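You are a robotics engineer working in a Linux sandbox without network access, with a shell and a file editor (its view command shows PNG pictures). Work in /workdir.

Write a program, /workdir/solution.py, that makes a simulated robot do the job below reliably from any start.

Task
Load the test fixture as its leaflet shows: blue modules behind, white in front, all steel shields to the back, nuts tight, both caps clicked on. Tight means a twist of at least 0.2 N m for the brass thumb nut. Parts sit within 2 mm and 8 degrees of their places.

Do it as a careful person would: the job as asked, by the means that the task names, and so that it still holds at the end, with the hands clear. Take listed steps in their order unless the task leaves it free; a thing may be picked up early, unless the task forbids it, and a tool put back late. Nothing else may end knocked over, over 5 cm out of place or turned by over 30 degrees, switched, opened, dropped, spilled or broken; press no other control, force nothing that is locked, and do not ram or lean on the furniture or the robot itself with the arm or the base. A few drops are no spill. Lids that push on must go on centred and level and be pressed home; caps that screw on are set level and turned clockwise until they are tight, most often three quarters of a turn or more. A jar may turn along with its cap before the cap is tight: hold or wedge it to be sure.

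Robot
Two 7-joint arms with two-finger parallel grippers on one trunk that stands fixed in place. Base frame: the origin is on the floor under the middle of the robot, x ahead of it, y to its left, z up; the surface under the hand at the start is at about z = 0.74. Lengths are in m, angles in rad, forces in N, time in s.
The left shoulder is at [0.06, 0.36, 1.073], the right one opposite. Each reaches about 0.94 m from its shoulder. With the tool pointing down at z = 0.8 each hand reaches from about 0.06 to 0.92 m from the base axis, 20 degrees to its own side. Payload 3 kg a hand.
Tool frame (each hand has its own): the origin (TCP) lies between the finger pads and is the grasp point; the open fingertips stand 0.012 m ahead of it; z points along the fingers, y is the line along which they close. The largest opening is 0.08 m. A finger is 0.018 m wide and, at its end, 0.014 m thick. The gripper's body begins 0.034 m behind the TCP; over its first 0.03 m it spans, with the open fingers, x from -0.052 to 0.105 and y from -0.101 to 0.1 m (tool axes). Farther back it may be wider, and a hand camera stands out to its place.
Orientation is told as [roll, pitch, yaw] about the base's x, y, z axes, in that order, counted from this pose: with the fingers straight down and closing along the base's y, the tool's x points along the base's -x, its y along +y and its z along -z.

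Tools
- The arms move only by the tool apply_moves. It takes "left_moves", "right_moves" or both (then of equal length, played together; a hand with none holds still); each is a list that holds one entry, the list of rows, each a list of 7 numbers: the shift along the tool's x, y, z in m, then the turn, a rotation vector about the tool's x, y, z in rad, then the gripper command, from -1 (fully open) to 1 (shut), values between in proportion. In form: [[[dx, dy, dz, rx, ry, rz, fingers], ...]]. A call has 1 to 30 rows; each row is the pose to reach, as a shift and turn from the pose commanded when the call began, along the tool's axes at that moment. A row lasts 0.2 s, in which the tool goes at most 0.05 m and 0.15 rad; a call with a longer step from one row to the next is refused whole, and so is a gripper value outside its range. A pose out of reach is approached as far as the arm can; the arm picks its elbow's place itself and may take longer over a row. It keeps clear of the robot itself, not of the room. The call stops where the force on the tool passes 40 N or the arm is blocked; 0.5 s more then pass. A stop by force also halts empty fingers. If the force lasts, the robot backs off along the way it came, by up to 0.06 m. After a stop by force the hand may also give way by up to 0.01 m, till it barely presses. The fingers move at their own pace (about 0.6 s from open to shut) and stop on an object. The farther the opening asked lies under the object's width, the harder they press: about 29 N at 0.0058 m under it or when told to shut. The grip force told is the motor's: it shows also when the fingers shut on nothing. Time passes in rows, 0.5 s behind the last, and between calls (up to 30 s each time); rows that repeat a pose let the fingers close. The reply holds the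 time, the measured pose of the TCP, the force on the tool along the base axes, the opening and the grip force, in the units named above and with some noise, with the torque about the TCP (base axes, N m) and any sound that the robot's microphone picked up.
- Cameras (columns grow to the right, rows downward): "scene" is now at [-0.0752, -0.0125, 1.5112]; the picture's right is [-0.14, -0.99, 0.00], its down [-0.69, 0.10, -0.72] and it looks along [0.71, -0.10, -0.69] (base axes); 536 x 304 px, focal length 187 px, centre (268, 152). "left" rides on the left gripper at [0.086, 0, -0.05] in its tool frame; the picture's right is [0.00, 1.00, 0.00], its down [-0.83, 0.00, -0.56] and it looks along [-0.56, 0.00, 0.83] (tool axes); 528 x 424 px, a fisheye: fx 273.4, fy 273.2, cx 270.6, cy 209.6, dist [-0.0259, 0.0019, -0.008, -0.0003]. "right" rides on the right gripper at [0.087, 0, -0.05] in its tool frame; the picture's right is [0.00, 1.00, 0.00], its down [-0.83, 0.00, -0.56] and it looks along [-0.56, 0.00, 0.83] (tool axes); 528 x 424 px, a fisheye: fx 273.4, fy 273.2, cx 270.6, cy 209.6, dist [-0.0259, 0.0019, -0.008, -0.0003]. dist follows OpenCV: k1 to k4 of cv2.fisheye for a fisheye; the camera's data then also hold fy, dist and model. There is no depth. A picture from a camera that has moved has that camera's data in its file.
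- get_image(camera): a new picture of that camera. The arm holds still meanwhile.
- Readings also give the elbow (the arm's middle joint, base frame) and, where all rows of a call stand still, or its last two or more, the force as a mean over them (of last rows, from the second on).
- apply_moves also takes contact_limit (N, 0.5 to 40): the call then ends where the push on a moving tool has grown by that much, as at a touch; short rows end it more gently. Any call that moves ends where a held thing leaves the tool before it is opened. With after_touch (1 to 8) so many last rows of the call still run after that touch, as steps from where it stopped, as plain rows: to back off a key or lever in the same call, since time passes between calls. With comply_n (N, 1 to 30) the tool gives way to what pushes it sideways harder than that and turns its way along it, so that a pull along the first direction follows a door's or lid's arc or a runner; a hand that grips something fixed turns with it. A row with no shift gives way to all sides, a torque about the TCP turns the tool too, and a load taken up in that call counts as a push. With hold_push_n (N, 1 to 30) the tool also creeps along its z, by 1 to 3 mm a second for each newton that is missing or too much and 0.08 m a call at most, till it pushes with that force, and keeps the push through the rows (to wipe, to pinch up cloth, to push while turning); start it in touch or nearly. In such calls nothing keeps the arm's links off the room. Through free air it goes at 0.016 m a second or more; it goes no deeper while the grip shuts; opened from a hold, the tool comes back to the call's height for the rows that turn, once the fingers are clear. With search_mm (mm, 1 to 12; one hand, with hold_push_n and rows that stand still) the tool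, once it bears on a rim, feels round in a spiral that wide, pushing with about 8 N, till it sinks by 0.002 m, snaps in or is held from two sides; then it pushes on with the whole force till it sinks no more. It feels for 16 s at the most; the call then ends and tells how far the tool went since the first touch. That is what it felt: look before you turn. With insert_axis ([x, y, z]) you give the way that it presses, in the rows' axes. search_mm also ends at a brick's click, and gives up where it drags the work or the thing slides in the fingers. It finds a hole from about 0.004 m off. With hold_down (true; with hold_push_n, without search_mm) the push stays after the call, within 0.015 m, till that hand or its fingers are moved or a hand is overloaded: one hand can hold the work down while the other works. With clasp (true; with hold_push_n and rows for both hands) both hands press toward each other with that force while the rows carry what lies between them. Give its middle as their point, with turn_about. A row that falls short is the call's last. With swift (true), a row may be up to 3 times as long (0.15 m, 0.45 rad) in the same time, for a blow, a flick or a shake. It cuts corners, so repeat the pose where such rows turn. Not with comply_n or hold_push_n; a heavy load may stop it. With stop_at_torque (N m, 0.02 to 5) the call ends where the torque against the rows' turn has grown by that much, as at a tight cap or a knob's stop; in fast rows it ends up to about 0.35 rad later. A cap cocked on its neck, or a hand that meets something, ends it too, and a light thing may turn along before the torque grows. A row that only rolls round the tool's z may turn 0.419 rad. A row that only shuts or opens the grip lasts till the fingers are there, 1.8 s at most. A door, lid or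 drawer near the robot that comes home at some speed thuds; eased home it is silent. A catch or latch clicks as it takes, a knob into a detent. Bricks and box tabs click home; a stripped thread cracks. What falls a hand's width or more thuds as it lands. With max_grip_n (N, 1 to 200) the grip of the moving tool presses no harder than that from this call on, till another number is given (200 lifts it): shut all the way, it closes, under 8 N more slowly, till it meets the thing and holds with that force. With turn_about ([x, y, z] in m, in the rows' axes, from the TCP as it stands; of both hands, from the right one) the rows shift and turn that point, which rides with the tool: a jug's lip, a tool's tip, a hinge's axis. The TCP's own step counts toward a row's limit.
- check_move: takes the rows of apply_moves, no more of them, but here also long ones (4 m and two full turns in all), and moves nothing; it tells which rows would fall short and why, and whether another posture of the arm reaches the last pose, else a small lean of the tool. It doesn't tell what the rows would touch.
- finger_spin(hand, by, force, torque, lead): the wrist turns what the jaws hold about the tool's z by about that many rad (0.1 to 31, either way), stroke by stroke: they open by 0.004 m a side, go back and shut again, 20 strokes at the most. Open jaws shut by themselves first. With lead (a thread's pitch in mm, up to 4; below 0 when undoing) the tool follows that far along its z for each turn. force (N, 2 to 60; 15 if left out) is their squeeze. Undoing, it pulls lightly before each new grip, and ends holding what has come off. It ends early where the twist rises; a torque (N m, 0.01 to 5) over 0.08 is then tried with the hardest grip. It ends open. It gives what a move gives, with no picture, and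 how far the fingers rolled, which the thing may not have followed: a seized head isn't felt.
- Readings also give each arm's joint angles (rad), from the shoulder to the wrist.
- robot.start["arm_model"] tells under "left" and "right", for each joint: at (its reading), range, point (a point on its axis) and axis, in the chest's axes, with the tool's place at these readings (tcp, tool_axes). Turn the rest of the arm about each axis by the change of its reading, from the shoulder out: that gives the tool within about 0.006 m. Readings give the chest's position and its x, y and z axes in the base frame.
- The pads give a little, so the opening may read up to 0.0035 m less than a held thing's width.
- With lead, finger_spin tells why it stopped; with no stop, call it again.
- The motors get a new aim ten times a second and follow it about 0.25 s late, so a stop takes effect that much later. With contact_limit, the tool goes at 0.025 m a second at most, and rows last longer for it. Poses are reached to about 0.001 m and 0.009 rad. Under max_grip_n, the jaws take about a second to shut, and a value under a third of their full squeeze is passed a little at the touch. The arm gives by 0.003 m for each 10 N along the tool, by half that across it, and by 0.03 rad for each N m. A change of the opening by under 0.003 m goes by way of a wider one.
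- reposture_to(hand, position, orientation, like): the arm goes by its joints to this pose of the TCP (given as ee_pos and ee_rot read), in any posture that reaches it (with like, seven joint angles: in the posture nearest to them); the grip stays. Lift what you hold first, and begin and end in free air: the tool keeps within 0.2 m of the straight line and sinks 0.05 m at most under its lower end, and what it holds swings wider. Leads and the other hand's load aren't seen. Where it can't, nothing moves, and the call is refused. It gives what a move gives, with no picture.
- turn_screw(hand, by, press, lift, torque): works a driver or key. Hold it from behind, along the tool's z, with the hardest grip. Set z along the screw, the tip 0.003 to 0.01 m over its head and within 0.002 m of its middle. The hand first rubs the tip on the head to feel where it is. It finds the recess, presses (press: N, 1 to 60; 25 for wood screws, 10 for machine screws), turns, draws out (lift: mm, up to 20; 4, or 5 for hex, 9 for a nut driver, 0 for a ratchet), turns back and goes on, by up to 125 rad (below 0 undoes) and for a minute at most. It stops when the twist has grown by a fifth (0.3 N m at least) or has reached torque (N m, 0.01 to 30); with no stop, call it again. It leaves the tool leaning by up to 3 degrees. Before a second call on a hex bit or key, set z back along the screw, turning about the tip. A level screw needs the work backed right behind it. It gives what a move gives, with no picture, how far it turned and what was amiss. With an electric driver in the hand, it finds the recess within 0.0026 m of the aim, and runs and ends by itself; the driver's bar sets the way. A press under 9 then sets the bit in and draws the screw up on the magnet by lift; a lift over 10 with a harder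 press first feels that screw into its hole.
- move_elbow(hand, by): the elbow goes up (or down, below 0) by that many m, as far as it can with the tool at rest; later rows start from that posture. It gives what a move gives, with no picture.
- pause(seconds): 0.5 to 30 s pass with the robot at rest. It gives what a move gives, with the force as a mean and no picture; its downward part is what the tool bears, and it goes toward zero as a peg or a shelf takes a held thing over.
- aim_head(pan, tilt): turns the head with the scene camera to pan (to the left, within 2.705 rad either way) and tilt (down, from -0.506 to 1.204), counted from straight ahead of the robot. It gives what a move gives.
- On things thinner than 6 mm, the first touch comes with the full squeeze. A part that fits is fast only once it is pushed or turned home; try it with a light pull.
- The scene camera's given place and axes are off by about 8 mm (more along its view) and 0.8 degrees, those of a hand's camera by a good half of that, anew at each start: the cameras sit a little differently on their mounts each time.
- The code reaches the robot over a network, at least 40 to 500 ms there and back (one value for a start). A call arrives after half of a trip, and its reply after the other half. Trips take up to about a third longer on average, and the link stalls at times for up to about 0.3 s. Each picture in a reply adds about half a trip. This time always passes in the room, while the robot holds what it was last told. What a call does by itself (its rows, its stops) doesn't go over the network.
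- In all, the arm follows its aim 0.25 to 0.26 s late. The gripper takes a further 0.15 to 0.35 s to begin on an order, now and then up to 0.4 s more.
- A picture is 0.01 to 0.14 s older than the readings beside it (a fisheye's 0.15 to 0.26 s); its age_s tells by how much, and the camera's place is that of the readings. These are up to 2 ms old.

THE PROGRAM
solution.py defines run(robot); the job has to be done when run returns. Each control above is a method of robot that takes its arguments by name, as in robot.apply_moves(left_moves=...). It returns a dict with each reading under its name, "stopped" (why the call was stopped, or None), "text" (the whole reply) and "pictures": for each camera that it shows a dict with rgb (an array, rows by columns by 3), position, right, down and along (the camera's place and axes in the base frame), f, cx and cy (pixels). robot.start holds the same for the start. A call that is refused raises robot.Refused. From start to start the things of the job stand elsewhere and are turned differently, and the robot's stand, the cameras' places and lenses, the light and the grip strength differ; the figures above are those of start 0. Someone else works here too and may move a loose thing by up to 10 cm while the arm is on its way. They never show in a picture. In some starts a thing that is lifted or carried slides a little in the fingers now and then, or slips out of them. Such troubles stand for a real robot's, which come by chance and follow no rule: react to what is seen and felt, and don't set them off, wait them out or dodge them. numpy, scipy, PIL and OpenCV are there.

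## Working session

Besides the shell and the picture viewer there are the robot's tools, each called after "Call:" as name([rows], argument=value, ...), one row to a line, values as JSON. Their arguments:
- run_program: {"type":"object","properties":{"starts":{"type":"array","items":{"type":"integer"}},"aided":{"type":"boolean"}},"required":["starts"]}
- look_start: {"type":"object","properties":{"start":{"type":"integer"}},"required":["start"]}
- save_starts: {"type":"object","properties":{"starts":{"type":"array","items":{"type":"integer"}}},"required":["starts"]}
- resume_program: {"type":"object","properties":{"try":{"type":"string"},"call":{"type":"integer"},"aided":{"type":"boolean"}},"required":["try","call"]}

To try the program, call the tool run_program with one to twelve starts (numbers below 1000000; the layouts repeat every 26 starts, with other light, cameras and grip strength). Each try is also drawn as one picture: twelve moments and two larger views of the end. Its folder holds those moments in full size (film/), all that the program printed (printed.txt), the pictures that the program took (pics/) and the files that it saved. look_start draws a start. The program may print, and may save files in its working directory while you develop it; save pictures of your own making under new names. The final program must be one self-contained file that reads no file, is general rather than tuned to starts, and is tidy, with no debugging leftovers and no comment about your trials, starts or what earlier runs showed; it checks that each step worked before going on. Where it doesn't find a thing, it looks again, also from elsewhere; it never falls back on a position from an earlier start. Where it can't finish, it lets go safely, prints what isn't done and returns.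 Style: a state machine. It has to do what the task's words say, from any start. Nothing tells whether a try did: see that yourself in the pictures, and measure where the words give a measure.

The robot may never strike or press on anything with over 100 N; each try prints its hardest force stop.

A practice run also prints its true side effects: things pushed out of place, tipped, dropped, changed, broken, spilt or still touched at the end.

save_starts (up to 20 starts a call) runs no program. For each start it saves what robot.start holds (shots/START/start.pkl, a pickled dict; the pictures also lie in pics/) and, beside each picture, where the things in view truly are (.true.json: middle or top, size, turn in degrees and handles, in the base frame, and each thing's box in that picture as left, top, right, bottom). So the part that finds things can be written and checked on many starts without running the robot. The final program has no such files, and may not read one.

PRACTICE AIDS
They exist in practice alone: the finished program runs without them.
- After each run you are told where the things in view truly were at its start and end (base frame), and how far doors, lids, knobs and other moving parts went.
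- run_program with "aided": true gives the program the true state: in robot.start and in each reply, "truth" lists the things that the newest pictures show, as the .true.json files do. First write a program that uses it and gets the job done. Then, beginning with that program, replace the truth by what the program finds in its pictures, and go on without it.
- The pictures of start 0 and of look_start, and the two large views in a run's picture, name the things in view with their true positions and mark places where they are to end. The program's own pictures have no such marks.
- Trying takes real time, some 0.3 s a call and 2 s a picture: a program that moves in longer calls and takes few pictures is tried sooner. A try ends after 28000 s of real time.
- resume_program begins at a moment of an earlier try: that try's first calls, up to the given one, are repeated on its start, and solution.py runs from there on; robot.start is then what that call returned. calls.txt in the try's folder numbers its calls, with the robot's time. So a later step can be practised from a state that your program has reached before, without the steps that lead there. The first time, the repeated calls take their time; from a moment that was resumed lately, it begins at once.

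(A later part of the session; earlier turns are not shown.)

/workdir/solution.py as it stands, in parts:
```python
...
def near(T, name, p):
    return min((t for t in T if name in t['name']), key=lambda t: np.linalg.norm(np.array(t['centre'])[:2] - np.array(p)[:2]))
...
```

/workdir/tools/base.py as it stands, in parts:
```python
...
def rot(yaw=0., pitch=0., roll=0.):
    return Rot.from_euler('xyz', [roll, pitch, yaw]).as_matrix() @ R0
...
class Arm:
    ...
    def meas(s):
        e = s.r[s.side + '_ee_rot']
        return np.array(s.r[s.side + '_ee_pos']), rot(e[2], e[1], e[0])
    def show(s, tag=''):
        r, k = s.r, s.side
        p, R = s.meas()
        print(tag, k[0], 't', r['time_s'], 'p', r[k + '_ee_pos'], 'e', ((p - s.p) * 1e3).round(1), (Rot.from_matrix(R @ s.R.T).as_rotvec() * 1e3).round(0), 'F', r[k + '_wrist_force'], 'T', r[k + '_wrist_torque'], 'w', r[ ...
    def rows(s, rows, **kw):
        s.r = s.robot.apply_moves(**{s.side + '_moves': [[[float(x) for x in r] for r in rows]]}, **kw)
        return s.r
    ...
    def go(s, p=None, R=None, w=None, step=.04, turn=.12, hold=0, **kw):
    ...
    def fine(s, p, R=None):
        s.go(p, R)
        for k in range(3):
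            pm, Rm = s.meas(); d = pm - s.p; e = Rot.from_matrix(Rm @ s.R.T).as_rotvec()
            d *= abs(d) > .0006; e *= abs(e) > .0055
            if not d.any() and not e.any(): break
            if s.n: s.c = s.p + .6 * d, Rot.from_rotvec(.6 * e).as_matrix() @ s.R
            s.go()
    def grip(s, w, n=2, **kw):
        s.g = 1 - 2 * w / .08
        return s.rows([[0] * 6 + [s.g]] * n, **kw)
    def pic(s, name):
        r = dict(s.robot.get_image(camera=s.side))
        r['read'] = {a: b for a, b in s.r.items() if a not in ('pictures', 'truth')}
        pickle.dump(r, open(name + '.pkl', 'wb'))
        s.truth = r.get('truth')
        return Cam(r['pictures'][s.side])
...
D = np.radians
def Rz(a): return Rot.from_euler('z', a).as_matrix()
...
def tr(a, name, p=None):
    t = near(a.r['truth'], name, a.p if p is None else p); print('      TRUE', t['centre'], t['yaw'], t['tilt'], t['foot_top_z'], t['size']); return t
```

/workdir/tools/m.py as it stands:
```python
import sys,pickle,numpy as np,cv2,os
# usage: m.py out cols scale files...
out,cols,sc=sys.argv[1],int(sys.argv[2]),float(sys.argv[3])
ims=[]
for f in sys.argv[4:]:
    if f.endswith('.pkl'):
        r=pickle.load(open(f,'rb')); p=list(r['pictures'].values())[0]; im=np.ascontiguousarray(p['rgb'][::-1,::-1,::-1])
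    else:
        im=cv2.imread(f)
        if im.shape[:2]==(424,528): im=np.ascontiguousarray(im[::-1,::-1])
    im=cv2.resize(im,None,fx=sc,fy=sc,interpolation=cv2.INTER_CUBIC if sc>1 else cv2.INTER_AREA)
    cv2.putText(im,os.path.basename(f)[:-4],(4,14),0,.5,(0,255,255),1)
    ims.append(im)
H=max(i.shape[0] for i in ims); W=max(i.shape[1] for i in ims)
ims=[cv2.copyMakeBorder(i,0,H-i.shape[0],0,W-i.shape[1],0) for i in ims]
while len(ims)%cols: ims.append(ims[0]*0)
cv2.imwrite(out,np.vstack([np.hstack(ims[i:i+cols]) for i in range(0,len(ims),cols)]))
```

View /workdir/view/a.png

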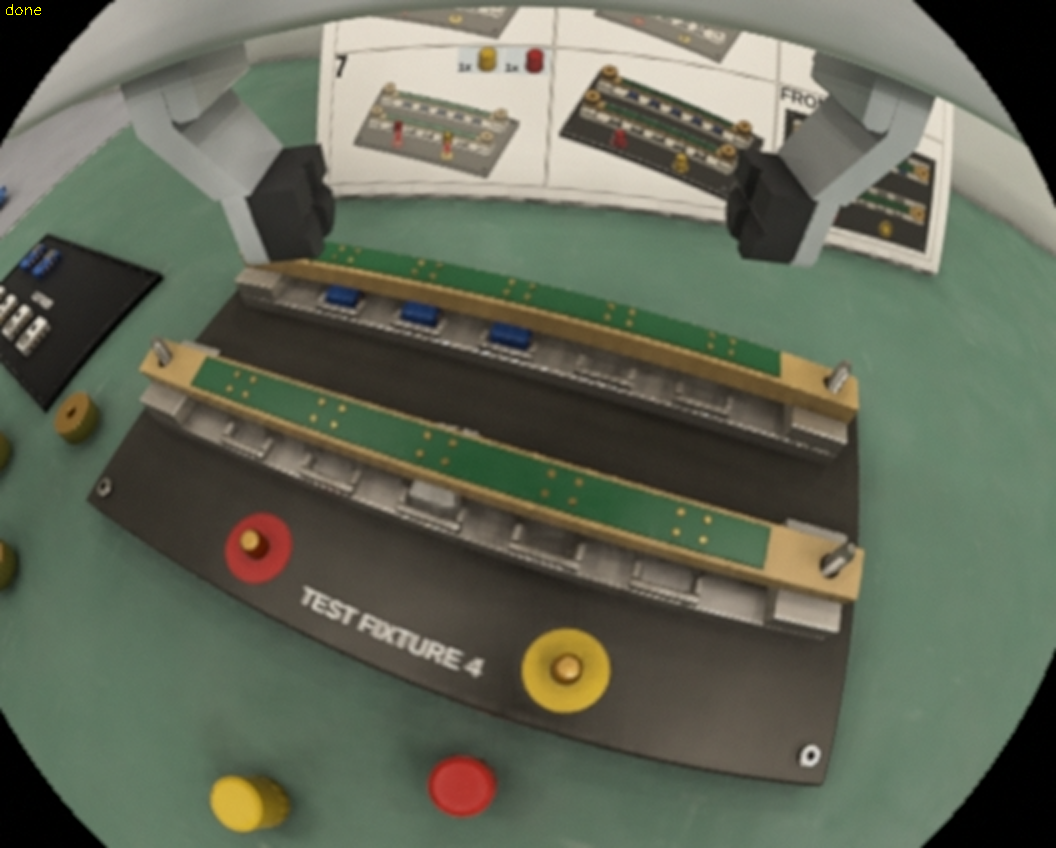

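```bash
cd /workdir; cat tools/base.py > solution.py; cat >> solution.py <<'E'
XF, XB, YC, ZP = .7778, .8498, -.0503, .754
Z = np.array([0, 0, 1.])
import sys
def run(robot):
    sys.stdout = open('log.txt', 'w', buffering=1)
    l = Arm(robot, 'left')
    l.go([.62, .15, .9], rot(), w=.05); l.pic('n0'); l.r = robot.pause(seconds=.5)
    print([(t['name'], t['centre']) for t in l.r['truth'] if 'nut' in t['name'] or 'cap' in t['name']])
    t = tr(l, 'nut', [.656, .146]); p = np.array(t['centre']); p[2] = .7545
    l.go(p + .05 * Z, w=.04); l.fine(p + .02 * Z); l.pic('n1'); l.go(p, step=.004, contact_limit=4); l.grip(0); l.show('shut'); tr(l, 'nut')
    l.go(p + .08 * Z, step=.02); l.pic('n2')
    q = np.array([XF, YC + .122, .795 + .0145])
    l.go(q + .02 * Z); l.fine(q + .004 * Z); l.show('above'); tr(l, 'nut'); l.pic('n3')
    l.go(q - .012 * Z, step=.001, contact_limit=3); l.show('touch'); tr(l, 'nut'); l.pic('n4')
    for k in range(4):
        l.r = robot.finger_spin(hand='left', by=20, lead=1.0, torque=.3, force=15); l.n = 0
        print(l.r['text'][:900]); l.show('spin'); tr(l, 'nut')
    l.p, l.R = l.meas(); l.g = 0
    l.go(l.p + .05 * Z); l.pic('n5')
E
```

```text
(no output)
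```

Call:
resume_program(try="013_start1", call=188, aided=true)

```text
start 1: the program ran to its end; ended at 474 s after 25 calls; force stops 0; side effects: none; picture: runs/014_start1/film.png
truly, at the start (base frame, m): nest bar middle [0.901, -0.251, 0.749], turned -91.0 degrees; contact bar middle [0.743, -0.383, 0.746], turned -98.0 degrees; blue sensor module middle [0.841, 0.377, 0.748], turned -96.0 degrees; blue sensor module middle [0.837, 0.336, 0.748], turned -96.0 degrees; blue sensor module middle [0.832, 0.296, 0.748], turned -96.0 degrees; blue sensor module middle [0.828, 0.255, 0.748], turned -96.0 degrees; blue sensor module middle [0.824, 0.214, 0.748], turned -96.0 degrees; nest bar middle [0.828, -0.371, 0.749], turned -93.0 degrees; contact bar middle [0.676, -0.282, 0.746], turned -94.0 degrees; white sensor module middle [0.789, 0.382, 0.748], turned 84.0 degrees; white sensor module middle [0.785, 0.342, 0.748], turned 84.0 degrees; white sensor module middle [0.781, 0.301, 0.748], turned 84.0 degrees; white sensor module middle [0.776, 0.26, 0.748], turned 84.0 degrees; white sensor module middle [0.772, 0.219, 0.748], turned 84.0 degrees; brass thumb nut middle [0.592, 0.275, 0.747], turned -94.0 degrees; brass thumb nut middle [0.656, 0.146, 0.747], turned -55.0 degrees
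truly, at the end (base frame, m): nest bar middle [0.777, -0.05, 0.763], turned -90.0 degrees; contact bar middle [0.85, -0.05, 0.777], turned -90.0 degrees; blue sensor module middle [0.841, 0.377, 0.748], turned -96.0 degrees; blue sensor module middle [0.837, 0.336, 0.748], turned -96.0 degrees; blue sensor module middle [0.85, -0.05, 0.766], turned -90.0 degrees; blue sensor module middle [0.85, -0.011, 0.766], turned -90.0 degrees; blue sensor module middle [0.85, 0.026, 0.766], turned -89.0 degrees; nest bar middle [0.85, -0.05, 0.763], turned -90.0 degrees; contact bar middle [0.777, -0.05, 0.777], turned -90.0 degrees; white sensor module middle [0.781, 0.301, 0.748], turned 84.0 degrees; white sensor module middle [0.776, 0.26, 0.748], turned 84.0 degrees; white sensor module middle [0.777, -0.05, 0.766], turned -90.0 degrees; brass thumb nut middle [0.592, 0.275, 0.747], turned -94.0 degrees; brass thumb nut middle [0.777, 0.071, 0.789], turned 50.0 degrees; brass thumb nut middle [0.7, 0.207, 0.747], turned -71.0 degrees; brass thumb nut middle [0.745, 0.147, 0.747], turned -112.0 degrees
```

```bash
cd /workdir; d=runs/$(ls runs | tail -1); cat $d/log.txt; python3 tools/m.py view/a.png 3 1 $d/n?.pkl
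```

```text
[('brass thumb nut', [0.592, 0.275, 0.747]), ('brass thumb nut', [0.656, 0.146, 0.747])]
      TRUE [0.656, 0.146, 0.747] -55.0 0 [0.74, 0.755] [0.026, 0.025, 0.015]
shut l t 256.6 p [0.656, 0.1466, 0.7553] e [0.  0.6 0.8] [ 0.  2. -6.] F [-0.1, -0.7, 1.7] T [-0.03, -0.02, 0.01] w 0.0249 g 36.9  
      TRUE [0.656, 0.147, 0.748] -55.0 0 [0.74, 0.755] [0.026, 0.025, 0.015]
above l t 262.1 p [0.7784, 0.0714, 0.8135] e [ 0.6 -0.3  0. ] [-0.  2.  3.] F [-0.3, 0.2, -0.6] T [0.03, 0.0, 0.02] w 0.0249 g 37.0  
      TRUE [0.779, 0.071, 0.806] -55.0 0 [0.798, 0.813] [0.026, 0.025, 0.015]
touch l t 264.8 p [0.7776, 0.0713, 0.8072] e [-0.2 -0.4  9.7] [-0.  2.  3.] F [-0.3, -0.7, -0.2] T [0.03, 0.0, 0.0] w 0.0249 g 36.9 stopped in row 10 (left hand): the force on the tool changed by as much as was asked; the commanded pose now lies on the row's line, as far along as the tool got 
      TRUE [0.778, 0.071, 0.799] -55.0 0 [0.792, 0.807] [0.026, 0.025, 0.015]
time_s: 330.0
left_ee_pos: [0.7769, 0.0717, 0.8047]
left_ee_rot: [0.0, 0.002, 2.264]
left_wrist_force: [-0.8, 0.1, 0.1]
left_mean force: [-0.07, 0.17, -0.06]
left_wrist_torque: [0.01, -0.01, 0.0]
left_width: 0.0398
left_grip_force: 0.0
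left_joint angles: [0.056, 1.166, 0.567, 1.047, -0.597, 1.075, -3.407]
left_elbow: [0.3729, 0.3004, 1.1336]
right_ee_pos: [0.6196, -0.3505, 0.8998]
right_ee_rot: [0.001, -0.002, -0.002]
right_wrist_force: [1.1, 1.3, 1.0]
right_mean force: [0.1, -0.18, 0.19]
right_wrist_torque: [-0.01, 0.02, 0.03]
right_width: 0.08
right_grip_force: 0.1
right_joint angles: [0.049, 0.279, -0.031, 2.185, 0.017, 0.675, 0.007]
right_elbow: [0.2275, -0.3522, 1.3536]
chest position: [-0.0, -0.0, 1.0731]
chest axes: [[1.0, 0.0, 0.0], [0.0, 1.0, 0.0], [0.0, 0.0, 1.0]]
head pan, tilt: [-0.133, 0.764]
fingers rolled: 19.722
strokes: 7
spin l t 330.0 p [0.7769, 0.0717, 0.8047] e [-0.9  0.   7.2] [-2.000e+00  1.000e+00  2.264e+03] F [-0.8, 0.1, 0.1] T [0.01, -0.01, 0.0] w 0.0398 g 0.0  {'fingers rolled': 19.722, 'strokes': 7}
      TRUE [0.777, 0.071, 0.792] -105.0 0 [0.785, 0.8] [0.026, 0.025, 0.015]
time_s: 394.3
left_ee_pos: [0.777, 0.0712, 0.8028]
left_ee_rot: [-0.005, 0.002, 2.257]
left_wrist_force: [-0.5, -0.2, 0.1]
left_mean force: [-0.07, 0.07, -0.1]
left_wrist_torque: [0.01, -0.02, 0.03]
left_width: 0.0404
left_grip_force: 0.0
left_joint angles: [0.065, 1.166, 0.553, 1.047, -0.588, 1.068, -3.414]
left_elbow: [0.373, 0.296, 1.1308]
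right_ee_pos: [0.6196, -0.3505, 0.8998]
right_ee_rot: [0.001, -0.002, -0.002]
right_wrist_force: [0.0, 0.0, 0.2]
right_mean force: [-0.06, -0.19, -0.17]
right_wrist_torque: [0.01, 0.01, 0.02]
right_width: 0.08
right_grip_force: 0.0
right_joint angles: [0.049, 0.279, -0.031, 2.185, 0.017, 0.675, 0.007]
right_elbow: [0.2275, -0.3522, 1.3536]
chest position: [-0.0, -0.0, 1.0731]
chest axes: [[1.0, 0.0, 0.0], [0.0, 1.0, 0.0], [0.0, 0.0, 1.0]]
head pan, tilt: [-0.133, 0.764]
fingers rolled: 15.708
strokes: 6
spin l t 394.3 p [0.777, 0.0712, 0.8028] e [-0.8 -0.5  5.3] [  -5.   -5. 2257.] F [-0.5, -0.2, 0.1] T [0.01, -0.02, 0.03] w 0.0404 g 0.0  {'fingers rolled': 15.708, 'strokes': 6}
      TRUE [0.777, 0.071, 0.79] 77.0 0 [0.782, 0.797] [0.026, 0.025, 0.015]
time_s: 444.3
left_ee_pos: [0.777, 0.0713, 0.8027]
left_ee_rot: [-0.009, 0.01, -2.267]
left_wrist_force: [0.2, -0.2, -1.0]
left_mean force: [0.11, -0.09, -0.13]
left_wrist_torque: [-0.01, 0.0, 0.0]
left_width: 0.0403
left_grip_force: 0.0
left_joint angles: [0.208, 1.112, 0.3, 1.045, -0.328, 1.031, -1.749]
left_elbow: [0.3638, 0.2703, 1.141]
right_ee_pos: [0.6196, -0.3505, 0.8998]
right_ee_rot: [0.001, -0.002, -0.002]
right_wrist_force: [0.0, 0.2, -0.1]
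right_mean force: [-0.02, 0.17, 0.07]
right_wrist_torque: [-0.01, 0.0, -0.01]
right_width: 0.08
right_grip_force: 0.0
right_joint angles: [0.049, 0.279, -0.031, 2.185, 0.017, 0.675, 0.007]
right_elbow: [0.2275, -0.3522, 1.3536]
chest position: [-0.0, -0.0, 1.0731]
chest axes: [[1.0, 0.0, 0.0], [0.0, 1.0, 0.0], [0.0, 0.0, 1.0]]
head pan, tilt: [-0.133, 0.764]
fingers rolled: 7.575
strokes: 5
stopped: the twist at the wrist rose to the torqu
spin l t 444.3 p [0.777, 0.0713, 0.8027] e [-0.8 -0.4  5.2] [    7.    16. -2267.] F [0.2, -0.2, -1.0] T [-0.01, 0.0, 0.0] w 0.0403 g 0.0 the twist at the wrist rose to the torque asked for {'fingers rolled': 7.575, 'strokes': 5}
      TRUE [0.777, 0.071, 0.789] 52.0 0 [0.781, 0.796] [0.026, 0.025, 0.015]
time_s: 472.0
left_ee_pos: [0.777, 0.071, 0.8029]
left_ee_rot: [-0.005, 0.017, -1.65]
left_wrist_force: [0.4, -0.3, -0.2]
left_mean force: [-0.08, -0.08, -0.17]
left_wrist_torque: [-0.04, -0.03, 0.02]
left_width: 0.0379
left_grip_force: 0.1
left_joint angles: [0.267, 1.101, 0.201, 1.04, -0.227, 1.028, -1.169]
left_elbow: [0.3622, 0.259, 1.1429]
right_ee_pos: [0.6196, -0.3505, 0.8998]
right_ee_rot: [0.001, -0.002, -0.002]
right_wrist_force: [0.7, 0.4, 0.2]
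right_mean force: [0.13, 0.0, 0.07]
right_wrist_torque: [0.02, 0.02, 0.0]
right_width: 0.08
right_grip_force: 0.1
right_joint angles: [0.049, 0.279, -0.031, 2.185, 0.017, 0.675, 0.007]
right_elbow: [0.2275, -0.3522, 1.3536]
chest position: [-0.0, -0.0, 1.0731]
chest axes: [[1.0, 0.0, 0.0], [0.0, 1.0, 0.0], [0.0, 0.0, 1.0]]
head pan, tilt: [-0.133, 0.764]
fingers rolled: 2.461
strokes: 4
stopped: the twist at the wrist rose to the torque
spin l t 472.0 p [0.777, 0.071, 0.8029] e [-0.8 -0.7  5.4] [   10.    17. -1650.] F [0.4, -0.3, -0.2] T [-0.04, -0.03, 0.02] w 0.0379 g 0.1 the twist at the wrist rose to the torque asked for {'fingers rolled': 2.461, 'strokes': 4}
      TRUE [0.777, 0.071, 0.789] 50.0 0 [0.781, 0.796] [0.026, 0.025, 0.015]
```

```bash
cd /workdir; cat tools/base.py > solution.py; cat >> solution.py <<'E'
XF, XB, YC, ZP = .7773, .8498, -.0503, .754
Z = np.array([0, 0, 1.])
import sys
def arc(a, c, off, y0, y1, pitch, dz, turn=.14, **kw):
    p0, Q = a.c if a.n else a.meas()
    n = int(np.ceil(abs(y1 - y0) / turn)); rows = []
    for i in range(1, n + 1):
        y = y0 + (y1 - y0) * i / n; p = c + Rz(y) @ off + dz * i / n * Z; R = rot(y, -pitch)
        rows.append([*(Q.T @ (p - p0)), *Rot.from_matrix(Q.T @ R).as_rotvec(), a.g])
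    a.rows(rows, **kw); a.p, a.R = p, R; a.n = 0
def run(robot):
    sys.stdout = open('log.txt', 'w', buffering=1)
    l = Arm(robot, 'left'); P = D(22)
    l.go([.66, .2, .9], rot(), w=.05); l.pic('n0'); l.r = robot.pause(seconds=.5)
    t = tr(l, 'nut', [.7, .207]); p = np.array(t['centre']); p[2] = .7565
    off = np.array([-.001, 0, 0])
    l.go(p + .05 * Z, rot(0, -P), w=.04); l.fine(p + off + .02 * Z); l.pic('n1'); l.go(p + off, step=.004, contact_limit=4); l.grip(0); l.show('shut'); tr(l, 'nut')
    l.go(p + .08 * Z, step=.02); l.pic('n2'); l.r = robot.pause(seconds=.5); l.show('up'); tr(l, 'nut')
    q = np.array([XB, YC + .122, .795 + .0165])
    l.go(q + off + .02 * Z); l.fine(q + off + .004 * Z); l.show('above'); tr(l, 'nut'); l.pic('n3')
    for h in (.002, .004, .006, .008, .009):
        l.go(q + off - h * Z, step=.001, hold=3); l.show('down %s' % h); print(l.r['left_mean force']); tr(l, 'nut')
    l.grip(.034); l.show('open'); tr(l, 'nut'); l.pic('n4')
    c = q - .007 * Z; A, B = D(22), D(-62)
    arc(l, c, off, 0, A, P, 0)
    for k in range(40):
        l.grip(0, max_grip_n=12)
        arc(l, c, off, A, B, P, -.001 * (A - B) / 2 / np.pi, stop_at_torque=.12); c = c - .001 * (A - B) / 2 / np.pi * Z
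        l.show('turn %d' % k); tr(l, 'nut'); stop = l.r['stopped']; y = l.r['left_ee_rot'][2]
        l.grip(.033); arc(l, c, off, y, A, P, 0)
        if stop: break
    for k in range(2):
        l.grip(0, max_grip_n=200); l.r = robot.pause(seconds=.5); l.show('shut')
        arc(l, c, off, A, A - .9, P, 0, turn=.0301, stop_at_torque=.32); l.show('tight'); tr(l, 'nut'); y = l.r['left_ee_rot'][2]; print(y - A)
        l.r = robot.pause(seconds=.5); l.show('hold')
        l.grip(.033); arc(l, c, off, y, A + .001, P, 0)
    l.go(l.p + .05 * Z); l.pic('n5')
E
```

```text
(no output)
```

Call:
resume_program(try="014_start1", call=213, aided=true)

```text
start 1: the program ran to its end; ended at 909 s after 198 calls; force stops 0; side effects: none; picture: runs/015_start1/film.png
truly, at the start (base frame, m): nest bar middle [0.901, -0.251, 0.749], turned -91.0 degrees; contact bar middle [0.743, -0.383, 0.746], turned -98.0 degrees; blue sensor module middle [0.841, 0.377, 0.748], turned -96.0 degrees; blue sensor module middle [0.837, 0.336, 0.748], turned -96.0 degrees; blue sensor module middle [0.832, 0.296, 0.748], turned -96.0 degrees; blue sensor module middle [0.828, 0.255, 0.748], turned -96.0 degrees; blue sensor module middle [0.824, 0.214, 0.748], turned -96.0 degrees; nest bar middle [0.828, -0.371, 0.749], turned -93.0 degrees; contact bar middle [0.676, -0.282, 0.746], turned -94.0 degrees; white sensor module middle [0.789, 0.382, 0.748], turned 84.0 degrees; white sensor module middle [0.785, 0.342, 0.748], turned 84.0 degrees; white sensor module middle [0.781, 0.301, 0.748], turned 84.0 degrees; white sensor module middle [0.776, 0.26, 0.748], turned 84.0 degrees; white sensor module middle [0.772, 0.219, 0.748], turned 84.0 degrees;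 brass thumb nut middle [0.592, 0.275, 0.747], turned -94.0 degrees; brass thumb nut middle [0.656, 0.146, 0.747], turned -55.0 degrees
truly, at the end (base frame, m): nest bar middle [0.777, -0.05, 0.763], turned -90.0 degrees; contact bar middle [0.848, -0.05, 0.777], turned -90.0 degrees; blue sensor module middle [0.841, 0.377, 0.748], turned -96.0 degrees; blue sensor module middle [0.837, 0.336, 0.748], turned -96.0 degrees; blue sensor module middle [0.849, -0.05, 0.766], turned -90.0 degrees; blue sensor module middle [0.849, -0.012, 0.766], turned -90.0 degrees; blue sensor module middle [0.849, 0.026, 0.766], turned -89.0 degrees; nest bar middle [0.849, -0.05, 0.763], turned -90.0 degrees; contact bar middle [0.777, -0.05, 0.777], turned -90.0 degrees; white sensor module middle [0.789, 0.382, 0.748], turned 84.0 degrees; white sensor module middle [0.785, 0.342, 0.748], turned 84.0 degrees; white sensor module middle [0.781, 0.301, 0.748], turned 84.0 degrees; white sensor module middle [0.776, 0.26, 0.748], turned 84.0 degrees; white sensor module middle [0.777, -0.05, 0.766], turned -90.0 degrees; brass thumb nut middle [0.849, 0.071, 0.789], turned 116.0 degrees; brass thumb nut middle [0.777, 0.071, 0.789], turned 50.0 degrees
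```

```bash
cd /workdir; d=runs/$(ls runs | tail -1); cut -c1-230 $d/log.txt; python3 tools/m.py view/a.png 3 1 $d/n?.pkl
```

```text
      TRUE [0.592, 0.275, 0.747] -94.0 0 [0.74, 0.755] [0.026, 0.025, 0.015]
shut l t 485.4 p [0.5922, 0.2762, 0.7566] e [1.2 1.2 0.1] [ 2. -0.  1.] F [0.4, 0.3, 0.6] T [0.01, 0.0, -0.04] w 0.025 g 37.1  
      TRUE [0.592, 0.276, 0.748] -94.0 0 [0.74, 0.755] [0.026, 0.025, 0.015]
up l t 487.9 p [0.594, 0.2769, 0.8365] e [2.  1.9 0. ] [ 2. -0.  1.] F [-0.1, 0.6, -0.5] T [-0.02, 0.0, -0.01] w 0.025 g 37.3  
      TRUE [0.594, 0.277, 0.828] -94.0 0 [0.82, 0.835] [0.026, 0.025, 0.015]
above l t 491.9 p [0.849, 0.0718, 0.816] e [0.2 0.1 0.5] [ 2. -0.  1.] F [0.5, -0.6, -0.5] T [0.03, -0.02, 0.03] w 0.025 g 37.3  
      TRUE [0.849, 0.072, 0.807] -94.0 0 [0.8, 0.815] [0.026, 0.025, 0.015]
down 0.002 l t 495.4 p [0.8502, 0.0721, 0.8084] e [ 1.4  0.4 -1.1] [ 0. -0.  0.] F [-1.1, -1.3, 1.8] T [-0.01, -0.01, -0.02] w 0.025 g 36.8  
[-0.28, -0.94, 0.28]
      TRUE [0.85, 0.072, 0.8] -94.0 0 [0.792, 0.807] [0.026, 0.025, 0.015]
down 0.004 l t 496.9 p [0.8496, 0.0716, 0.8058] e [ 0.8 -0.1 -1.7] [ 0. -0.  0.] F [-0.6, -1.2, -0.8] T [-0.02, 0.01, 0.0] w 0.025 g 37.2  
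[-0.55, -0.98, -0.98]
      TRUE [0.85, 0.072, 0.797] -94.0 0 [0.789, 0.805] [0.026, 0.025, 0.015]
down 0.006 l t 498.5 p [0.8491, 0.0718, 0.8055] e [0.3 0.1 0. ] [-2. -3. -1.] F [1.8, -3.2, 0.0] T [-0.05, -0.03, 0.0] w 0.025 g 36.5  
[1.36, -2.72, -0.71]
      TRUE [0.849, 0.072, 0.797] -94.0 0 [0.789, 0.804] [0.026, 0.025, 0.015]
down 0.008 l t 500.2 p [0.849, 0.0717, 0.8042] e [0.2 0.  0.7] [ 0. -3.  0.] F [2.8, -3.8, 0.7] T [0.0, -0.04, 0.0] w 0.0249 g 36.7  
[2.47, -2.84, 0.12]
      TRUE [0.849, 0.071, 0.795] -95.0 0 [0.787, 0.802] [0.026, 0.025, 0.015]
down 0.009 l t 501.8 p [0.8491, 0.0717, 0.8042] e [0.3 0.  1.7] [ 0. -3.  0.] F [-2.6, -1.9, 1.8] T [-0.02, -0.04, -0.02] w 0.0249 g 37.2  
[-1.86, -1.95, 2.58]
      TRUE [0.849, 0.071, 0.795] -95.0 0 [0.787, 0.802] [0.026, 0.025, 0.015]
open l t 503.6 p [0.8491, 0.0716, 0.8041] e [ 0.3 -0.1  1.6] [ 0. -2.  0.] F [-0.4, -0.4, -0.2] T [0.01, -0.03, -0.01] w 0.0339 g 0.0  
      TRUE [0.849, 0.071, 0.795] -95.0 0 [0.787, 0.802] [0.026, 0.025, 0.015]
turn 0 l t 509.4 p [0.849, 0.0715, 0.8031] e [-0.3 -1.1 -1.2] [-0.  5.  0.] F [1.5, -4.5, -1.0] T [-0.01, -0.03, 0.0] w 0.0244 g 11.1  
      TRUE [0.849, 0.071, 0.795] -170.0 0 [0.787, 0.802] [0.026, 0.025, 0.015]
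turn 1 l t 518.3 p [0.8489, 0.0717, 0.805] e [-0.4 -0.9  1. ] [-4.  2.  1.] F [0.2, -5.7, 0.4] T [-0.04, 0.03, -0.03] w 0.0246 g 10.7  
      TRUE [0.849, 0.071, 0.794] 118.0 0 [0.787, 0.802] [0.026, 0.025, 0.015]
turn 2 l t 527.5 p [0.849, 0.0713, 0.8041] e [-0.3 -1.3  0.3] [-2.  8. -0.] F [1.1, -7.7, 1.3] T [-0.02, -0.05, -0.02] w 0.0246 g 11.1  
      TRUE [0.849, 0.071, 0.794] 46.0 0 [0.787, 0.802] [0.026, 0.025, 0.015]
turn 3 l t 536.6 p [0.8484, 0.0727, 0.8035] e [-0.9  0.1 -0.1] [ 3. -3. -5.] F [2.0, -7.2, 0.7] T [-0.06, 0.04, 0.02] w 0.0248 g 10.3  
      TRUE [0.849, 0.071, 0.794] 10.0 0 [0.787, 0.802] [0.026, 0.025, 0.015]
turn 4 l t 545.5 p [0.8487, 0.0724, 0.8026] e [-0.6 -0.2 -0.7] [ 4.  7. -4.] F [-2.5, -5.2, 0.3] T [0.01, 0.0, -0.05] w 0.0245 g 10.0  
      TRUE [0.849, 0.071, 0.794] -62.0 0 [0.786, 0.801] [0.026, 0.025, 0.015]
turn 5 l t 554.5 p [0.8483, 0.0727, 0.8038] e [-1.   0.1  0.7] [-2.  3. -1.] F [-4.3, -4.1, 1.6] T [-0.05, 0.08, -0.02] w 0.0245 g 9.4  
      TRUE [0.849, 0.071, 0.794] -134.0 0 [0.786, 0.801] [0.026, 0.025, 0.015]
turn 6 l t 563.7 p [0.8487, 0.0719, 0.8024] e [-0.6 -0.7 -0.5] [ 1.  5. -1.] F [1.2, -6.8, 0.7] T [-0.02, 0.01, -0.01] w 0.0246 g 9.9  
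      TRUE [0.849, 0.071, 0.794] 154.0 0 [0.786, 0.801] [0.026, 0.025, 0.015]
turn 7 l t 572.8 p [0.8488, 0.0719, 0.8036] e [-0.5 -0.7  1. ] [-7.  4.  5.] F [0.1, -7.3, 1.4] T [-0.03, 0.0, -0.02] w 0.0248 g 10.6  
      TRUE [0.849, 0.071, 0.793] 83.0 0 [0.786, 0.801] [0.026, 0.025, 0.015]
turn 8 l t 581.9 p [0.8485, 0.0725, 0.8014] e [-0.8 -0.1 -1. ] [-3.  1.  1.] F [2.0, -7.2, 0.2] T [-0.03, -0.02, 0.02] w 0.0245 g 10.2  
      TRUE [0.849, 0.071, 0.793] 82.0 0 [0.786, 0.801] [0.026, 0.025, 0.015]
turn 9 l t 591.4 p [0.8484, 0.0731, 0.8032] e [-0.9  0.5  1. ] [-2.  8.  2.] F [-4.7, -3.7, 2.2] T [-0.02, 0.04, -0.02] w 0.0247 g 9.6  
      TRUE [0.849, 0.071, 0.793] 11.0 0 [0.786, 0.801] [0.026, 0.025, 0.015]
turn 10 l t 600.5 p [0.8488, 0.0718, 0.8011] e [-0.5 -0.8 -0.8] [-5. -3. -4.] F [3.6, -6.7, -1.7] T [-0.03, 0.01, 0.01] w 0.0244 g 9.8  
      TRUE [0.849, 0.071, 0.793] -62.0 0 [0.785, 0.8] [0.026, 0.025, 0.015]
turn 11 l t 609.6 p [0.8487, 0.072, 0.8028] e [-0.6 -0.6  1.1] [-5.  5. -7.] F [-0.4, -6.1, 2.5] T [-0.02, 0.0, 0.02] w 0.0247 g 10.7  
      TRUE [0.849, 0.071, 0.793] -134.0 0 [0.785, 0.8] [0.026, 0.025, 0.015]
turn 12 l t 618.6 p [0.8482, 0.0727, 0.8007] e [-1.1  0.1 -0.8] [-2. -1. -2.] F [3.9, -7.6, 0.9] T [-0.02, 0.01, 0.04] w 0.0245 g 10.5  
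      TRUE [0.849, 0.071, 0.793] -170.0 0 [0.785, 0.8] [0.026, 0.025, 0.015]
turn 13 l t 627.9 p [0.8485, 0.0723, 0.8019] e [-0.8 -0.3  0.7] [-1.  2.  1.] F [0.5, -6.7, -0.5] T [-0.02, 0.0, 0.01] w 0.0243 g 9.4  
      TRUE [0.849, 0.071, 0.792] 118.0 0 [0.785, 0.8] [0.026, 0.025, 0.015]
turn 14 l t 637.0 p [0.8486, 0.0729, 0.8011] e [-0.7  0.3  0.1] [-3. 10. -4.] F [-3.1, -7.0, 2.9] T [-0.03, 0.01, 0.0] w 0.0249 g 10.8  
      TRUE [0.849, 0.071, 0.792] 46.0 0 [0.785, 0.8] [0.026, 0.025, 0.015]
turn 15 l t 646.4 p [0.849, 0.0718, 0.8005] e [-0.3 -0.8 -0.3] [-3.  3.  2.] F [0.4, -8.0, 2.4] T [-0.08, 0.05, 0.05] w 0.0245 g 10.2  
      TRUE [0.849, 0.071, 0.792] -26.0 0 [0.784, 0.8] [0.026, 0.025, 0.015]
turn 16 l t 655.6 p [0.8486, 0.0727, 0.8006] e [-0.7  0.1  0.1] [-4.  7. -0.] F [-2.4, -6.0, 0.9] T [0.03, -0.01, -0.02] w 0.0256 g 9.9  
      TRUE [0.849, 0.071, 0.792] -74.0 0 [0.784, 0.799] [0.026, 0.025, 0.015]
turn 17 l t 665.4 p [0.848, 0.0733, 0.8008] e [-1.3  0.7  0.5] [-2.  8.  1.] F [-8.2, -2.9, 3.7] T [-0.04, 0.07, 0.0] w 0.0247 g 10.9  
      TRUE [0.849, 0.071, 0.792] -133.0 0 [0.784, 0.799] [0.026, 0.025, 0.015]
turn 18 l t 674.7 p [0.849, 0.0711, 0.7995] e [-0.3 -1.5 -0.6] [-3.  1. -3.] F [0.5, -5.3, 0.6] T [-0.02, -0.03, 0.01] w 0.0246 g 10.7  
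      TRUE [0.849, 0.071, 0.792] 154.0 0 [0.784, 0.799] [0.026, 0.025, 0.015]
turn 19 l t 683.9 p [0.8486, 0.0728, 0.8003] e [-0.7  0.2  0.5] [-0. -0.  3.] F [2.1, -4.2, 0.8] T [-0.02, -0.02, 0.0] w 0.0245 g 10.8  
      TRUE [0.849, 0.071, 0.791] 118.0 0 [0.784, 0.799] [0.026, 0.025, 0.015]
turn 20 l t 693.0 p [0.8488, 0.0718, 0.7986] e [-0.5 -0.8 -1. ] [ 1.  8. -5.] F [3.5, -7.6, -1.7] T [-0.03, -0.06, 0.03] w 0.0247 g 10.6  
      TRUE [0.849, 0.071, 0.791] 46.0 0 [0.784, 0.799] [0.026, 0.025, 0.015]
turn 21 l t 702.1 p [0.8488, 0.0723, 0.8009] e [-0.5 -0.3  1.5] [-8.  4. -3.] F [2.4, -8.7, 1.7] T [-0.04, -0.02, -0.01] w 0.0245 g 11.0  
      TRUE [0.849, 0.071, 0.791] 10.0 0 [0.784, 0.799] [0.026, 0.025, 0.015]
turn 22 l t 711.7 p [0.8483, 0.0732, 0.7982] e [-1.   0.6 -0.9] [4. 7. 0.] F [-2.7, -5.0, 1.2] T [0.0, 0.03, -0.03] w 0.0247 g 10.6  
      TRUE [0.849, 0.071, 0.791] -26.0 0 [0.784, 0.799] [0.026, 0.025, 0.015]
turn 23 l t 720.9 p [0.8489, 0.0717, 0.7996] e [-0.4 -0.9  0.7] [ 1.  3. -5.] F [-0.1, -5.6, 0.9] T [-0.01, -0.08, 0.05] w 0.0248 g 10.9  
      TRUE [0.849, 0.071, 0.791] -98.0 0 [0.783, 0.798] [0.026, 0.025, 0.015]
turn 24 l t 730.5 p [0.8479, 0.0735, 0.7981] e [-1.4  0.9 -0.6] [ 2.  6. -6.] F [-2.2, -3.1, 0.5] T [0.01, -0.04, -0.02] w 0.0246 g 10.9  
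      TRUE [0.849, 0.071, 0.791] -134.0 0 [0.783, 0.798] [0.026, 0.025, 0.015]
turn 25 l t 739.0 p [0.8486, 0.0721, 0.7989] e [-0.7 -0.5  0.5] [-1. -4. -8.] F [-3.1, -0.6, 1.0] T [-0.04, 0.05, -0.02] w 0.0253 g 9.6  
      TRUE [0.849, 0.071, 0.79] 146.0 0 [0.783, 0.798] [0.026, 0.025, 0.015]
turn 26 l t 747.8 p [0.8488, 0.0717, 0.7982] e [-0.5 -0.9 -0. ] [-0.  2. -4.] F [-4.0, -1.5, 0.4] T [0.01, -0.03, -0.01] w 0.0255 g 11.2  
      TRUE [0.849, 0.071, 0.79] 62.0 0 [0.783, 0.798] [0.026, 0.025, 0.015]
turn 27 l t 756.5 p [0.8488, 0.0717, 0.7976] e [-0.5 -0.9 -0.4] [ -4.   2. -10.] F [-3.7, -1.3, 1.2] T [0.03, 0.08, -0.01] w 0.0245 g 9.8  
      TRUE [0.849, 0.071, 0.79] -26.0 0 [0.783, 0.798] [0.026, 0.025, 0.015]
turn 28 l t 765.5 p [0.8487, 0.0722, 0.7984] e [-0.6 -0.4  0.7] [ 1.  2. -4.] F [-0.3, -2.1, 0.3] T [-0.01, 0.01, -0.03] w 0.0247 g 9.9  
      TRUE [0.849, 0.071, 0.79] -101.0 0 [0.782, 0.797] [0.026, 0.025, 0.015]
turn 29 l t 774.5 p [0.8488, 0.0719, 0.7971] e [-0.5 -0.7 -0.4] [4. 2. 2.] F [-0.6, -0.3, -0.1] T [0.01, -0.04, 0.01] w 0.025 g 10.5  
      TRUE [0.849, 0.071, 0.79] -170.0 0 [0.782, 0.797] [0.026, 0.025, 0.015]
turn 30 l t 782.9 p [0.8496, 0.0705, 0.7977] e [ 0.3 -2.1  0.4] [-0. -0. -4.] F [-1.1, -2.2, 1.9] T [0.0, 0.03, -0.03] w 0.0252 g 9.8  
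      TRUE [0.849, 0.071, 0.789] 112.0 0 [0.782, 0.797] [0.026, 0.025, 0.015]
turn 31 l t 791.5 p [0.8492, 0.0711, 0.7974] e [-0.1 -1.5  0.4] [-3. -1. -9.] F [-0.9, -2.2, 0.3] T [0.0, 0.01, -0.01] w 0.0254 g 10.2  
      TRUE [0.849, 0.071, 0.789] 29.0 0 [0.782, 0.797] [0.026, 0.025, 0.015]
turn 32 l t 800.1 p [0.8493, 0.0707, 0.7972] e [-0.  -1.9  0.4] [-1. -6. -7.] F [5.0, -2.4, 1.1] T [0.0, 0.02, 0.02] w 0.0245 g 10.6  
      TRUE [0.849, 0.071, 0.789] -62.0 0 [0.781, 0.796] [0.026, 0.025, 0.015]
turn 33 l t 809.7 p [0.848, 0.0733, 0.7958] e [-1.3  0.7 -0.8] [-4.  2.  8.] F [-5.7, -1.1, 5.3] T [0.01, 0.0, 0.02] w 0.0258 g 13.5  
      TRUE [0.849, 0.071, 0.789] -114.0 0 [0.781, 0.796] [0.026, 0.025, 0.015]
turn 34 l t 821.8 p [0.8489, 0.0716, 0.796] e [-0.4 -1.  -0.3] [-0. -0.  2.] F [1.9, -5.2, -0.2] T [-0.05, 0.06, 0.05] w 0.0258 g 12.2  
      TRUE [0.849, 0.071, 0.789] -119.0 0 [0.781, 0.796] [0.026, 0.025, 0.015]
turn 35 l t 831.6 p [0.8495, 0.0706, 0.7956] e [ 0.2 -2.  -0.5] [1. 2. 2.] F [-3.3, -0.8, 3.3] T [0.04, -0.02, -0.06] w 0.0255 g 12.3  
      TRUE [0.849, 0.071, 0.789] -142.0 0 [0.781, 0.796] [0.026, 0.025, 0.015]
turn 36 l t 840.9 p [0.8482, 0.0726, 0.7956] e [-1.1  0.  -0.3] [-1. -3. -3.] F [-3.7, -2.4, 3.8] T [0.02, 0.09, -0.03] w 0.0255 g 11.5  
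      TRUE [0.849, 0.071, 0.789] -145.0 0 [0.781, 0.796] [0.026, 0.025, 0.015]
turn 37 l t 850.4 p [0.8485, 0.0724, 0.7952] e [-0.8 -0.2 -0.4] [-3.  6. -3.] F [-4.4, -5.4, 4.5] T [0.01, 0.03, -0.01] w 0.0257 g 13.0  
      TRUE [0.849, 0.071, 0.789] -150.0 0 [0.781, 0.796] [0.026, 0.025, 0.015]
turn 38 l t 860.4 p [0.849, 0.0718, 0.7952] e [-0.3 -0.8 -0.2] [-1. 10. -1.] F [-4.2, -1.5, 4.8] T [0.05, -0.01, 0.06] w 0.0255 g 13.7  
      TRUE [0.849, 0.071, 0.789] -159.0 0 [0.781, 0.796] [0.026, 0.025, 0.015]
turn 39 l t 869.7 p [0.8503, 0.0719, 0.797] e [ 1.  -0.7  1.8] [-1.000e+00 -2.000e+00  1.423e+03] F [-1.6, 0.8, 2.1] T [-0.1, 0.0, -0.03] w 0.0244 g 10.0 stopped in row 2 (left hand): the torque grew by the amount asked; the comma
      TRUE [0.849, 0.071, 0.789] -161.0 0 [0.781, 0.796] [0.026, 0.025, 0.015]
shut l t 874.3 p [0.8499, 0.0717, 0.7966] e [1.  0.4 1.4] [ 2. -7.  4.] F [3.7, 1.1, 3.6] T [0.0, -0.02, 0.02] w 0.0243 g 36.3  
tight l t 884.4 p [0.8497, 0.071, 0.7959] e [ 0.8 -1.2  0.7] [-4.  0.  7.] F [7.1, -1.2, 3.1] T [-0.01, -0.17, 0.12] w 0.0243 g 36.8  
      TRUE [0.849, 0.071, 0.789] 152.0 0 [0.781, 0.796] [0.026, 0.025, 0.015]
-0.8919724354387525
hold l t 885.5 p [0.8497, 0.071, 0.7959] e [ 0.8 -1.2  0.7] [-3.  2.  4.] F [6.5, -0.5, 4.7] T [0.09, 0.08, 0.04] w 0.0243 g 37.5  
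shut l t 892.1 p [0.847, 0.0706, 0.797] e [-1.9 -0.7  1.8] [ 4. -0. -2.] F [-7.8, 2.3, 9.5] T [0.0, 0.04, 0.04] w 0.025 g 36.7  
tight l t 902.3 p [0.8497, 0.071, 0.7958] e [ 0.8 -1.2  0.6] [-6. -1.  4.] F [3.7, -5.3, 5.7] T [0.05, 0.16, 0.15] w 0.0244 g 36.9  
      TRUE [0.849, 0.071, 0.788] 116.0 0 [0.781, 0.796] [0.026, 0.025, 0.015]
-0.8939724354387525
hold l t 903.3 p [0.8497, 0.0711, 0.7958] e [ 0.8 -1.1  0.6] [-8. -1.  2.] F [6.1, -5.3, 4.7] T [-0.07, 0.03, 0.05] w 0.0244 g 36.6  
```

```bash
cd /workdir; python3 - <<'E'
s=open('solution.py').read()
s=s[:s.index('def run(robot)')]
open('tools/base2.py','w').write(s)
s+='''def run(robot):
    sys.stdout = open('log.txt', 'w', buffering=1)
    l = Arm(robot, 'left'); P = D(22); off = np.array([-.001, 0, 0])
    c = np.array([.8492, .0712, .7965]); A, B = D(22), D(-62)
    l.go(c + Rz(A) @ off + .01 * Z, rot(A, -P), w=.034); l.fine(c + Rz(A) @ off)
    for k in range(4):
        l.grip(0, max_grip_n=200); l.r = robot.pause(seconds=.5); l.show('shut'); y = A
        for j in range(6):
            arc(l, c, off, y, y - D(12), P, 0, turn=.0301, stop_at_torque=.4); y -= D(12); st = l.r['stopped']
            T = np.mean([robot.pause(seconds=.5)['left_wrist_torque'] for i in range(6)], 0)
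            t = near(l.r['truth'], 'nut', l.p)
            print(k, j, T.round(3), l.r['left_wrist_force'], t['yaw'], t['foot_top_z'], l.r['left_width'], st, l.r.get('sound'))
            if T[2] > .4: break
        l.grip(.033); arc(l, c, off, y, A + .001, P, 0)
        if T[2] > .4: break
    l.go(l.p + .05 * Z); l.pic('n5'); l.go([.62, .3, .9], rot())
    r = Arm(robot, 'right'); r.r = l.r; r.p, r.R = r.meas()
    r.go([.60, -.1, .85], rot(), w=.06); r.pic('k0'); r.r = robot.pause(seconds=.5)
    print([(t['name'], t['centre']) for t in r.r['truth']])
    for name, q in (('yellow', [.7327, -.1055]), ('red', [.7328, .0046])):
        t = tr(r, name); p = np.array(t['centre']); p[2] = .760
        r.go(p + .05 * Z, w=.034); r.fine(p + .025 * Z); r.pic(name + '1'); r.go(p, step=.004, contact_limit=4); r.grip(0); r.show('shut'); tr(r, name)
        r.go(p + .05 * Z, step=.02)
        q = np.array([*q, .774]); r.go(q + .03 * Z); r.fine(q + .014 * Z); r.pic(name + '2'); r.r = robot.pause(seconds=.5)
        for h in np.arange(.012, -.006, -.002):
            r.go(q + h * Z, step=.001, hold=3); t = near(r.r['truth'], name, r.p); print(round(h, 3), r.r['right_ee_pos'], r.r['right_mean force'], t['centre'], t['foot_top_z'], t['tilt'], r.r['stopped'], [(a, b) for a, b in r.r.items() if 'sound' in a or 'hear' in a])
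        for h in np.arange(-.002, .0021, .001):
            r.go(q + h * Z, step=.001, hold=3); t = near(r.r['truth'], name, r.p); print(round(h, 3), r.r['right_ee_pos'], r.r['right_mean force'], t['centre'], t['foot_top_z'], t['tilt'], r.r['stopped'], [(a, b) for a, b in r.r.items() if 'sound' in a or 'hear' in a])
            if name == 'red': break
        r.grip(.03); r.go(q + .06 * Z); r.pic(name + '3'); r.go([.60, -.1, .85], rot(), w=.06); r.pic('k1'); r.r = robot.pause(seconds=.5); tr(r, name)
'''
open('solution.py','w').write(s)
E
tail -1 runs/015_start1/calls.txt
```

```text
411 908.8 s get_image
```

Call:
resume_program(try="015_start1", call=411, aided=true)

```text
start 1: the program crashed; ended at 1000 s after 72 calls; force stops 1, the hardest at 40 N; side effects: tf nut rear0 is still touched; picture: runs/016_start1/film.png
truly, at the start (base frame, m): nest bar middle [0.901, -0.251, 0.749], turned -91.0 degrees; contact bar middle [0.743, -0.383, 0.746], turned -98.0 degrees; blue sensor module middle [0.841, 0.377, 0.748], turned -96.0 degrees; blue sensor module middle [0.837, 0.336, 0.748], turned -96.0 degrees; blue sensor module middle [0.832, 0.296, 0.748], turned -96.0 degrees; blue sensor module middle [0.828, 0.255, 0.748], turned -96.0 degrees; blue sensor module middle [0.824, 0.214, 0.748], turned -96.0 degrees; nest bar middle [0.828, -0.371, 0.749], turned -93.0 degrees; contact bar middle [0.676, -0.282, 0.746], turned -94.0 degrees; white sensor module middle [0.789, 0.382, 0.748], turned 84.0 degrees; white sensor module middle [0.785, 0.342, 0.748], turned 84.0 degrees; white sensor module middle [0.781, 0.301, 0.748], turned 84.0 degrees; white sensor module middle [0.776, 0.26, 0.748], turned 84.0 degrees; white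 sensor module middle [0.772, 0.219, 0.748], turned 84.0 degrees; brass thumb nut middle [0.592, 0.275, 0.747], turned -94.0 degrees; brass thumb nut middle [0.656, 0.146, 0.747], turned -55.0 degrees
truly, at the end (base frame, m): nest bar middle [0.777, -0.05, 0.763], turned -90.0 degrees; contact bar middle [0.848, -0.05, 0.777], turned -90.0 degrees; blue sensor module middle [0.841, 0.377, 0.748], turned -96.0 degrees; blue sensor module middle [0.837, 0.336, 0.748], turned -96.0 degrees; blue sensor module middle [0.849, -0.05, 0.766], turned -90.0 degrees; blue sensor module middle [0.849, -0.012, 0.766], turned -90.0 degrees; blue sensor module middle [0.849, 0.026, 0.766], turned -89.0 degrees; nest bar middle [0.849, -0.05, 0.763], turned -90.0 degrees; contact bar middle [0.777, -0.05, 0.777], turned -90.0 degrees; white sensor module middle [0.789, 0.382, 0.748], turned 84.0 degrees; white sensor module middle [0.785, 0.342, 0.748], turned 84.0 degrees; white sensor module middle [0.781, 0.301, 0.748], turned 84.0 degrees; white sensor module middle [0.776, 0.26, 0.748], turned 84.0 degrees; white sensor module middle [0.777, -0.05, 0.766], turned -90.0 degrees; brass thumb nut middle [0.849, 0.071, 0.789], turned 63.0 degrees; brass thumb nut middle [0.777, 0.071, 0.789], turned 50.0 degrees
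Traceback (most recent call last):
  File "solution.py", line 112, in run
    arc(l, c, off, y, y - D(12), P, 0, turn=.0301, stop_at_torque=.4); y -= D(12); st = l.r['stopped']
    ~~~^^^^^^^^^^^^^^^^^^^^^^^^^^^^^^^^^^^^^^^^^^^^^^^^^^^^^^^^^^^^^^
  File "solution.py", line 103, in arc
    a.rows(rows, **kw); a.p, a.R = p, R; a.n = 0
    ~~~~~~^^^^^^^^^^^^
  File "solution.py", line 47, in rows
    s.r = s.robot.apply_moves(**{s.side + '_moves': [[[float(x) for x in r] for r in rows]]}, **kw)
          ~~~~~~~~~~~~~~~~~~~^^^^^^^^^^^^^^^^^^^^^^^^^^^^^^^^^^^^^^^^^^^^^^^^^^^^^^^^^^^^^^^^^^^^^^
Refused: row 1 steps farther than a row can; nothing moved
```

```bash
cd /workdir; d=runs/$(ls runs | tail -1); cut -c1-230 $d/log.txt; python3 tools/m.py view/a.png 3 1 runs/015_start1/n[134].pkl $d/yellow?.pkl
```

```text
shut l t 912.9 p [0.8476, 0.0706, 0.7968] e [-0.7 -0.2  0.3] [-4.  0. -1.] F [-3.5, 2.5, 4.5] T [-0.13, -0.08, 0.03] w 0.0256 g 37.1  
0 0 [-0.048 -0.045 -0.015] [-3.2, 2.0, 4.2] 116.0 [0.781, 0.796] 0.0242 None None
0 1 [0.007 0.01  0.05 ] [-0.2, 2.6, 4.7] 106.0 [0.781, 0.796] 0.0241 None None
0 2 [-0.002  0.09   0.085] [5.0, -1.3, 0.8] 95.0 [0.781, 0.796] 0.0242 None None
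0 3 [0.017 0.063 0.085] [5.8, -0.9, 1.1] 84.0 [0.781, 0.796] 0.0241 None None
0 4 [-0.068  0.06   0.087] [8.3, -2.3, 1.5] 72.0 [0.781, 0.796] 0.0241 None None
0 5 [-0.048 -0.015  0.118] [8.7, -1.6, 0.3] 66.0 [0.781, 0.796] 0.0249 None None
shut l t 975.1 p [0.8475, 0.0707, 0.7972] e [-0.8 -0.1  0.7] [ 2.  1. -2.] F [-0.7, 0.5, 0.1] T [0.06, 0.02, -0.04] w 0.0246 g 36.9  
1 0 [-0.035 -0.018  0.125] [-0.8, 3.1, 1.9] 64.0 [0.781, 0.796] 0.0252 None None
1 1 [ 0.008 -0.005 -0.015] [-0.1, 1.9, 4.0] 63.0 [0.781, 0.796] 0.0245 None None
1 2 [-0.023  0.01  -0.21 ] [0.7, 0.9, 2.9] 63.0 [0.781, 0.796] 0.0245 stopped in row 3 (left hand): the force on the tool passed its limit at 40 N (the readings are from after the stop); the commanded pose is now the measured one Traceback (most recent call last):
  File "/workdir/tools/m.py", line 7, in <module>
    r=pickle.load(open(f,'rb')); p=list(r['pictures'].values())[0]; im=np.ascontiguousarray(p['rgb'][::-1,::-1,::-1])
                  ~~~~^^^^^^^^
FileNotFoundError: [Errno 2] No such file or directory: 'runs/016_start1/yellow?.pkl'
```

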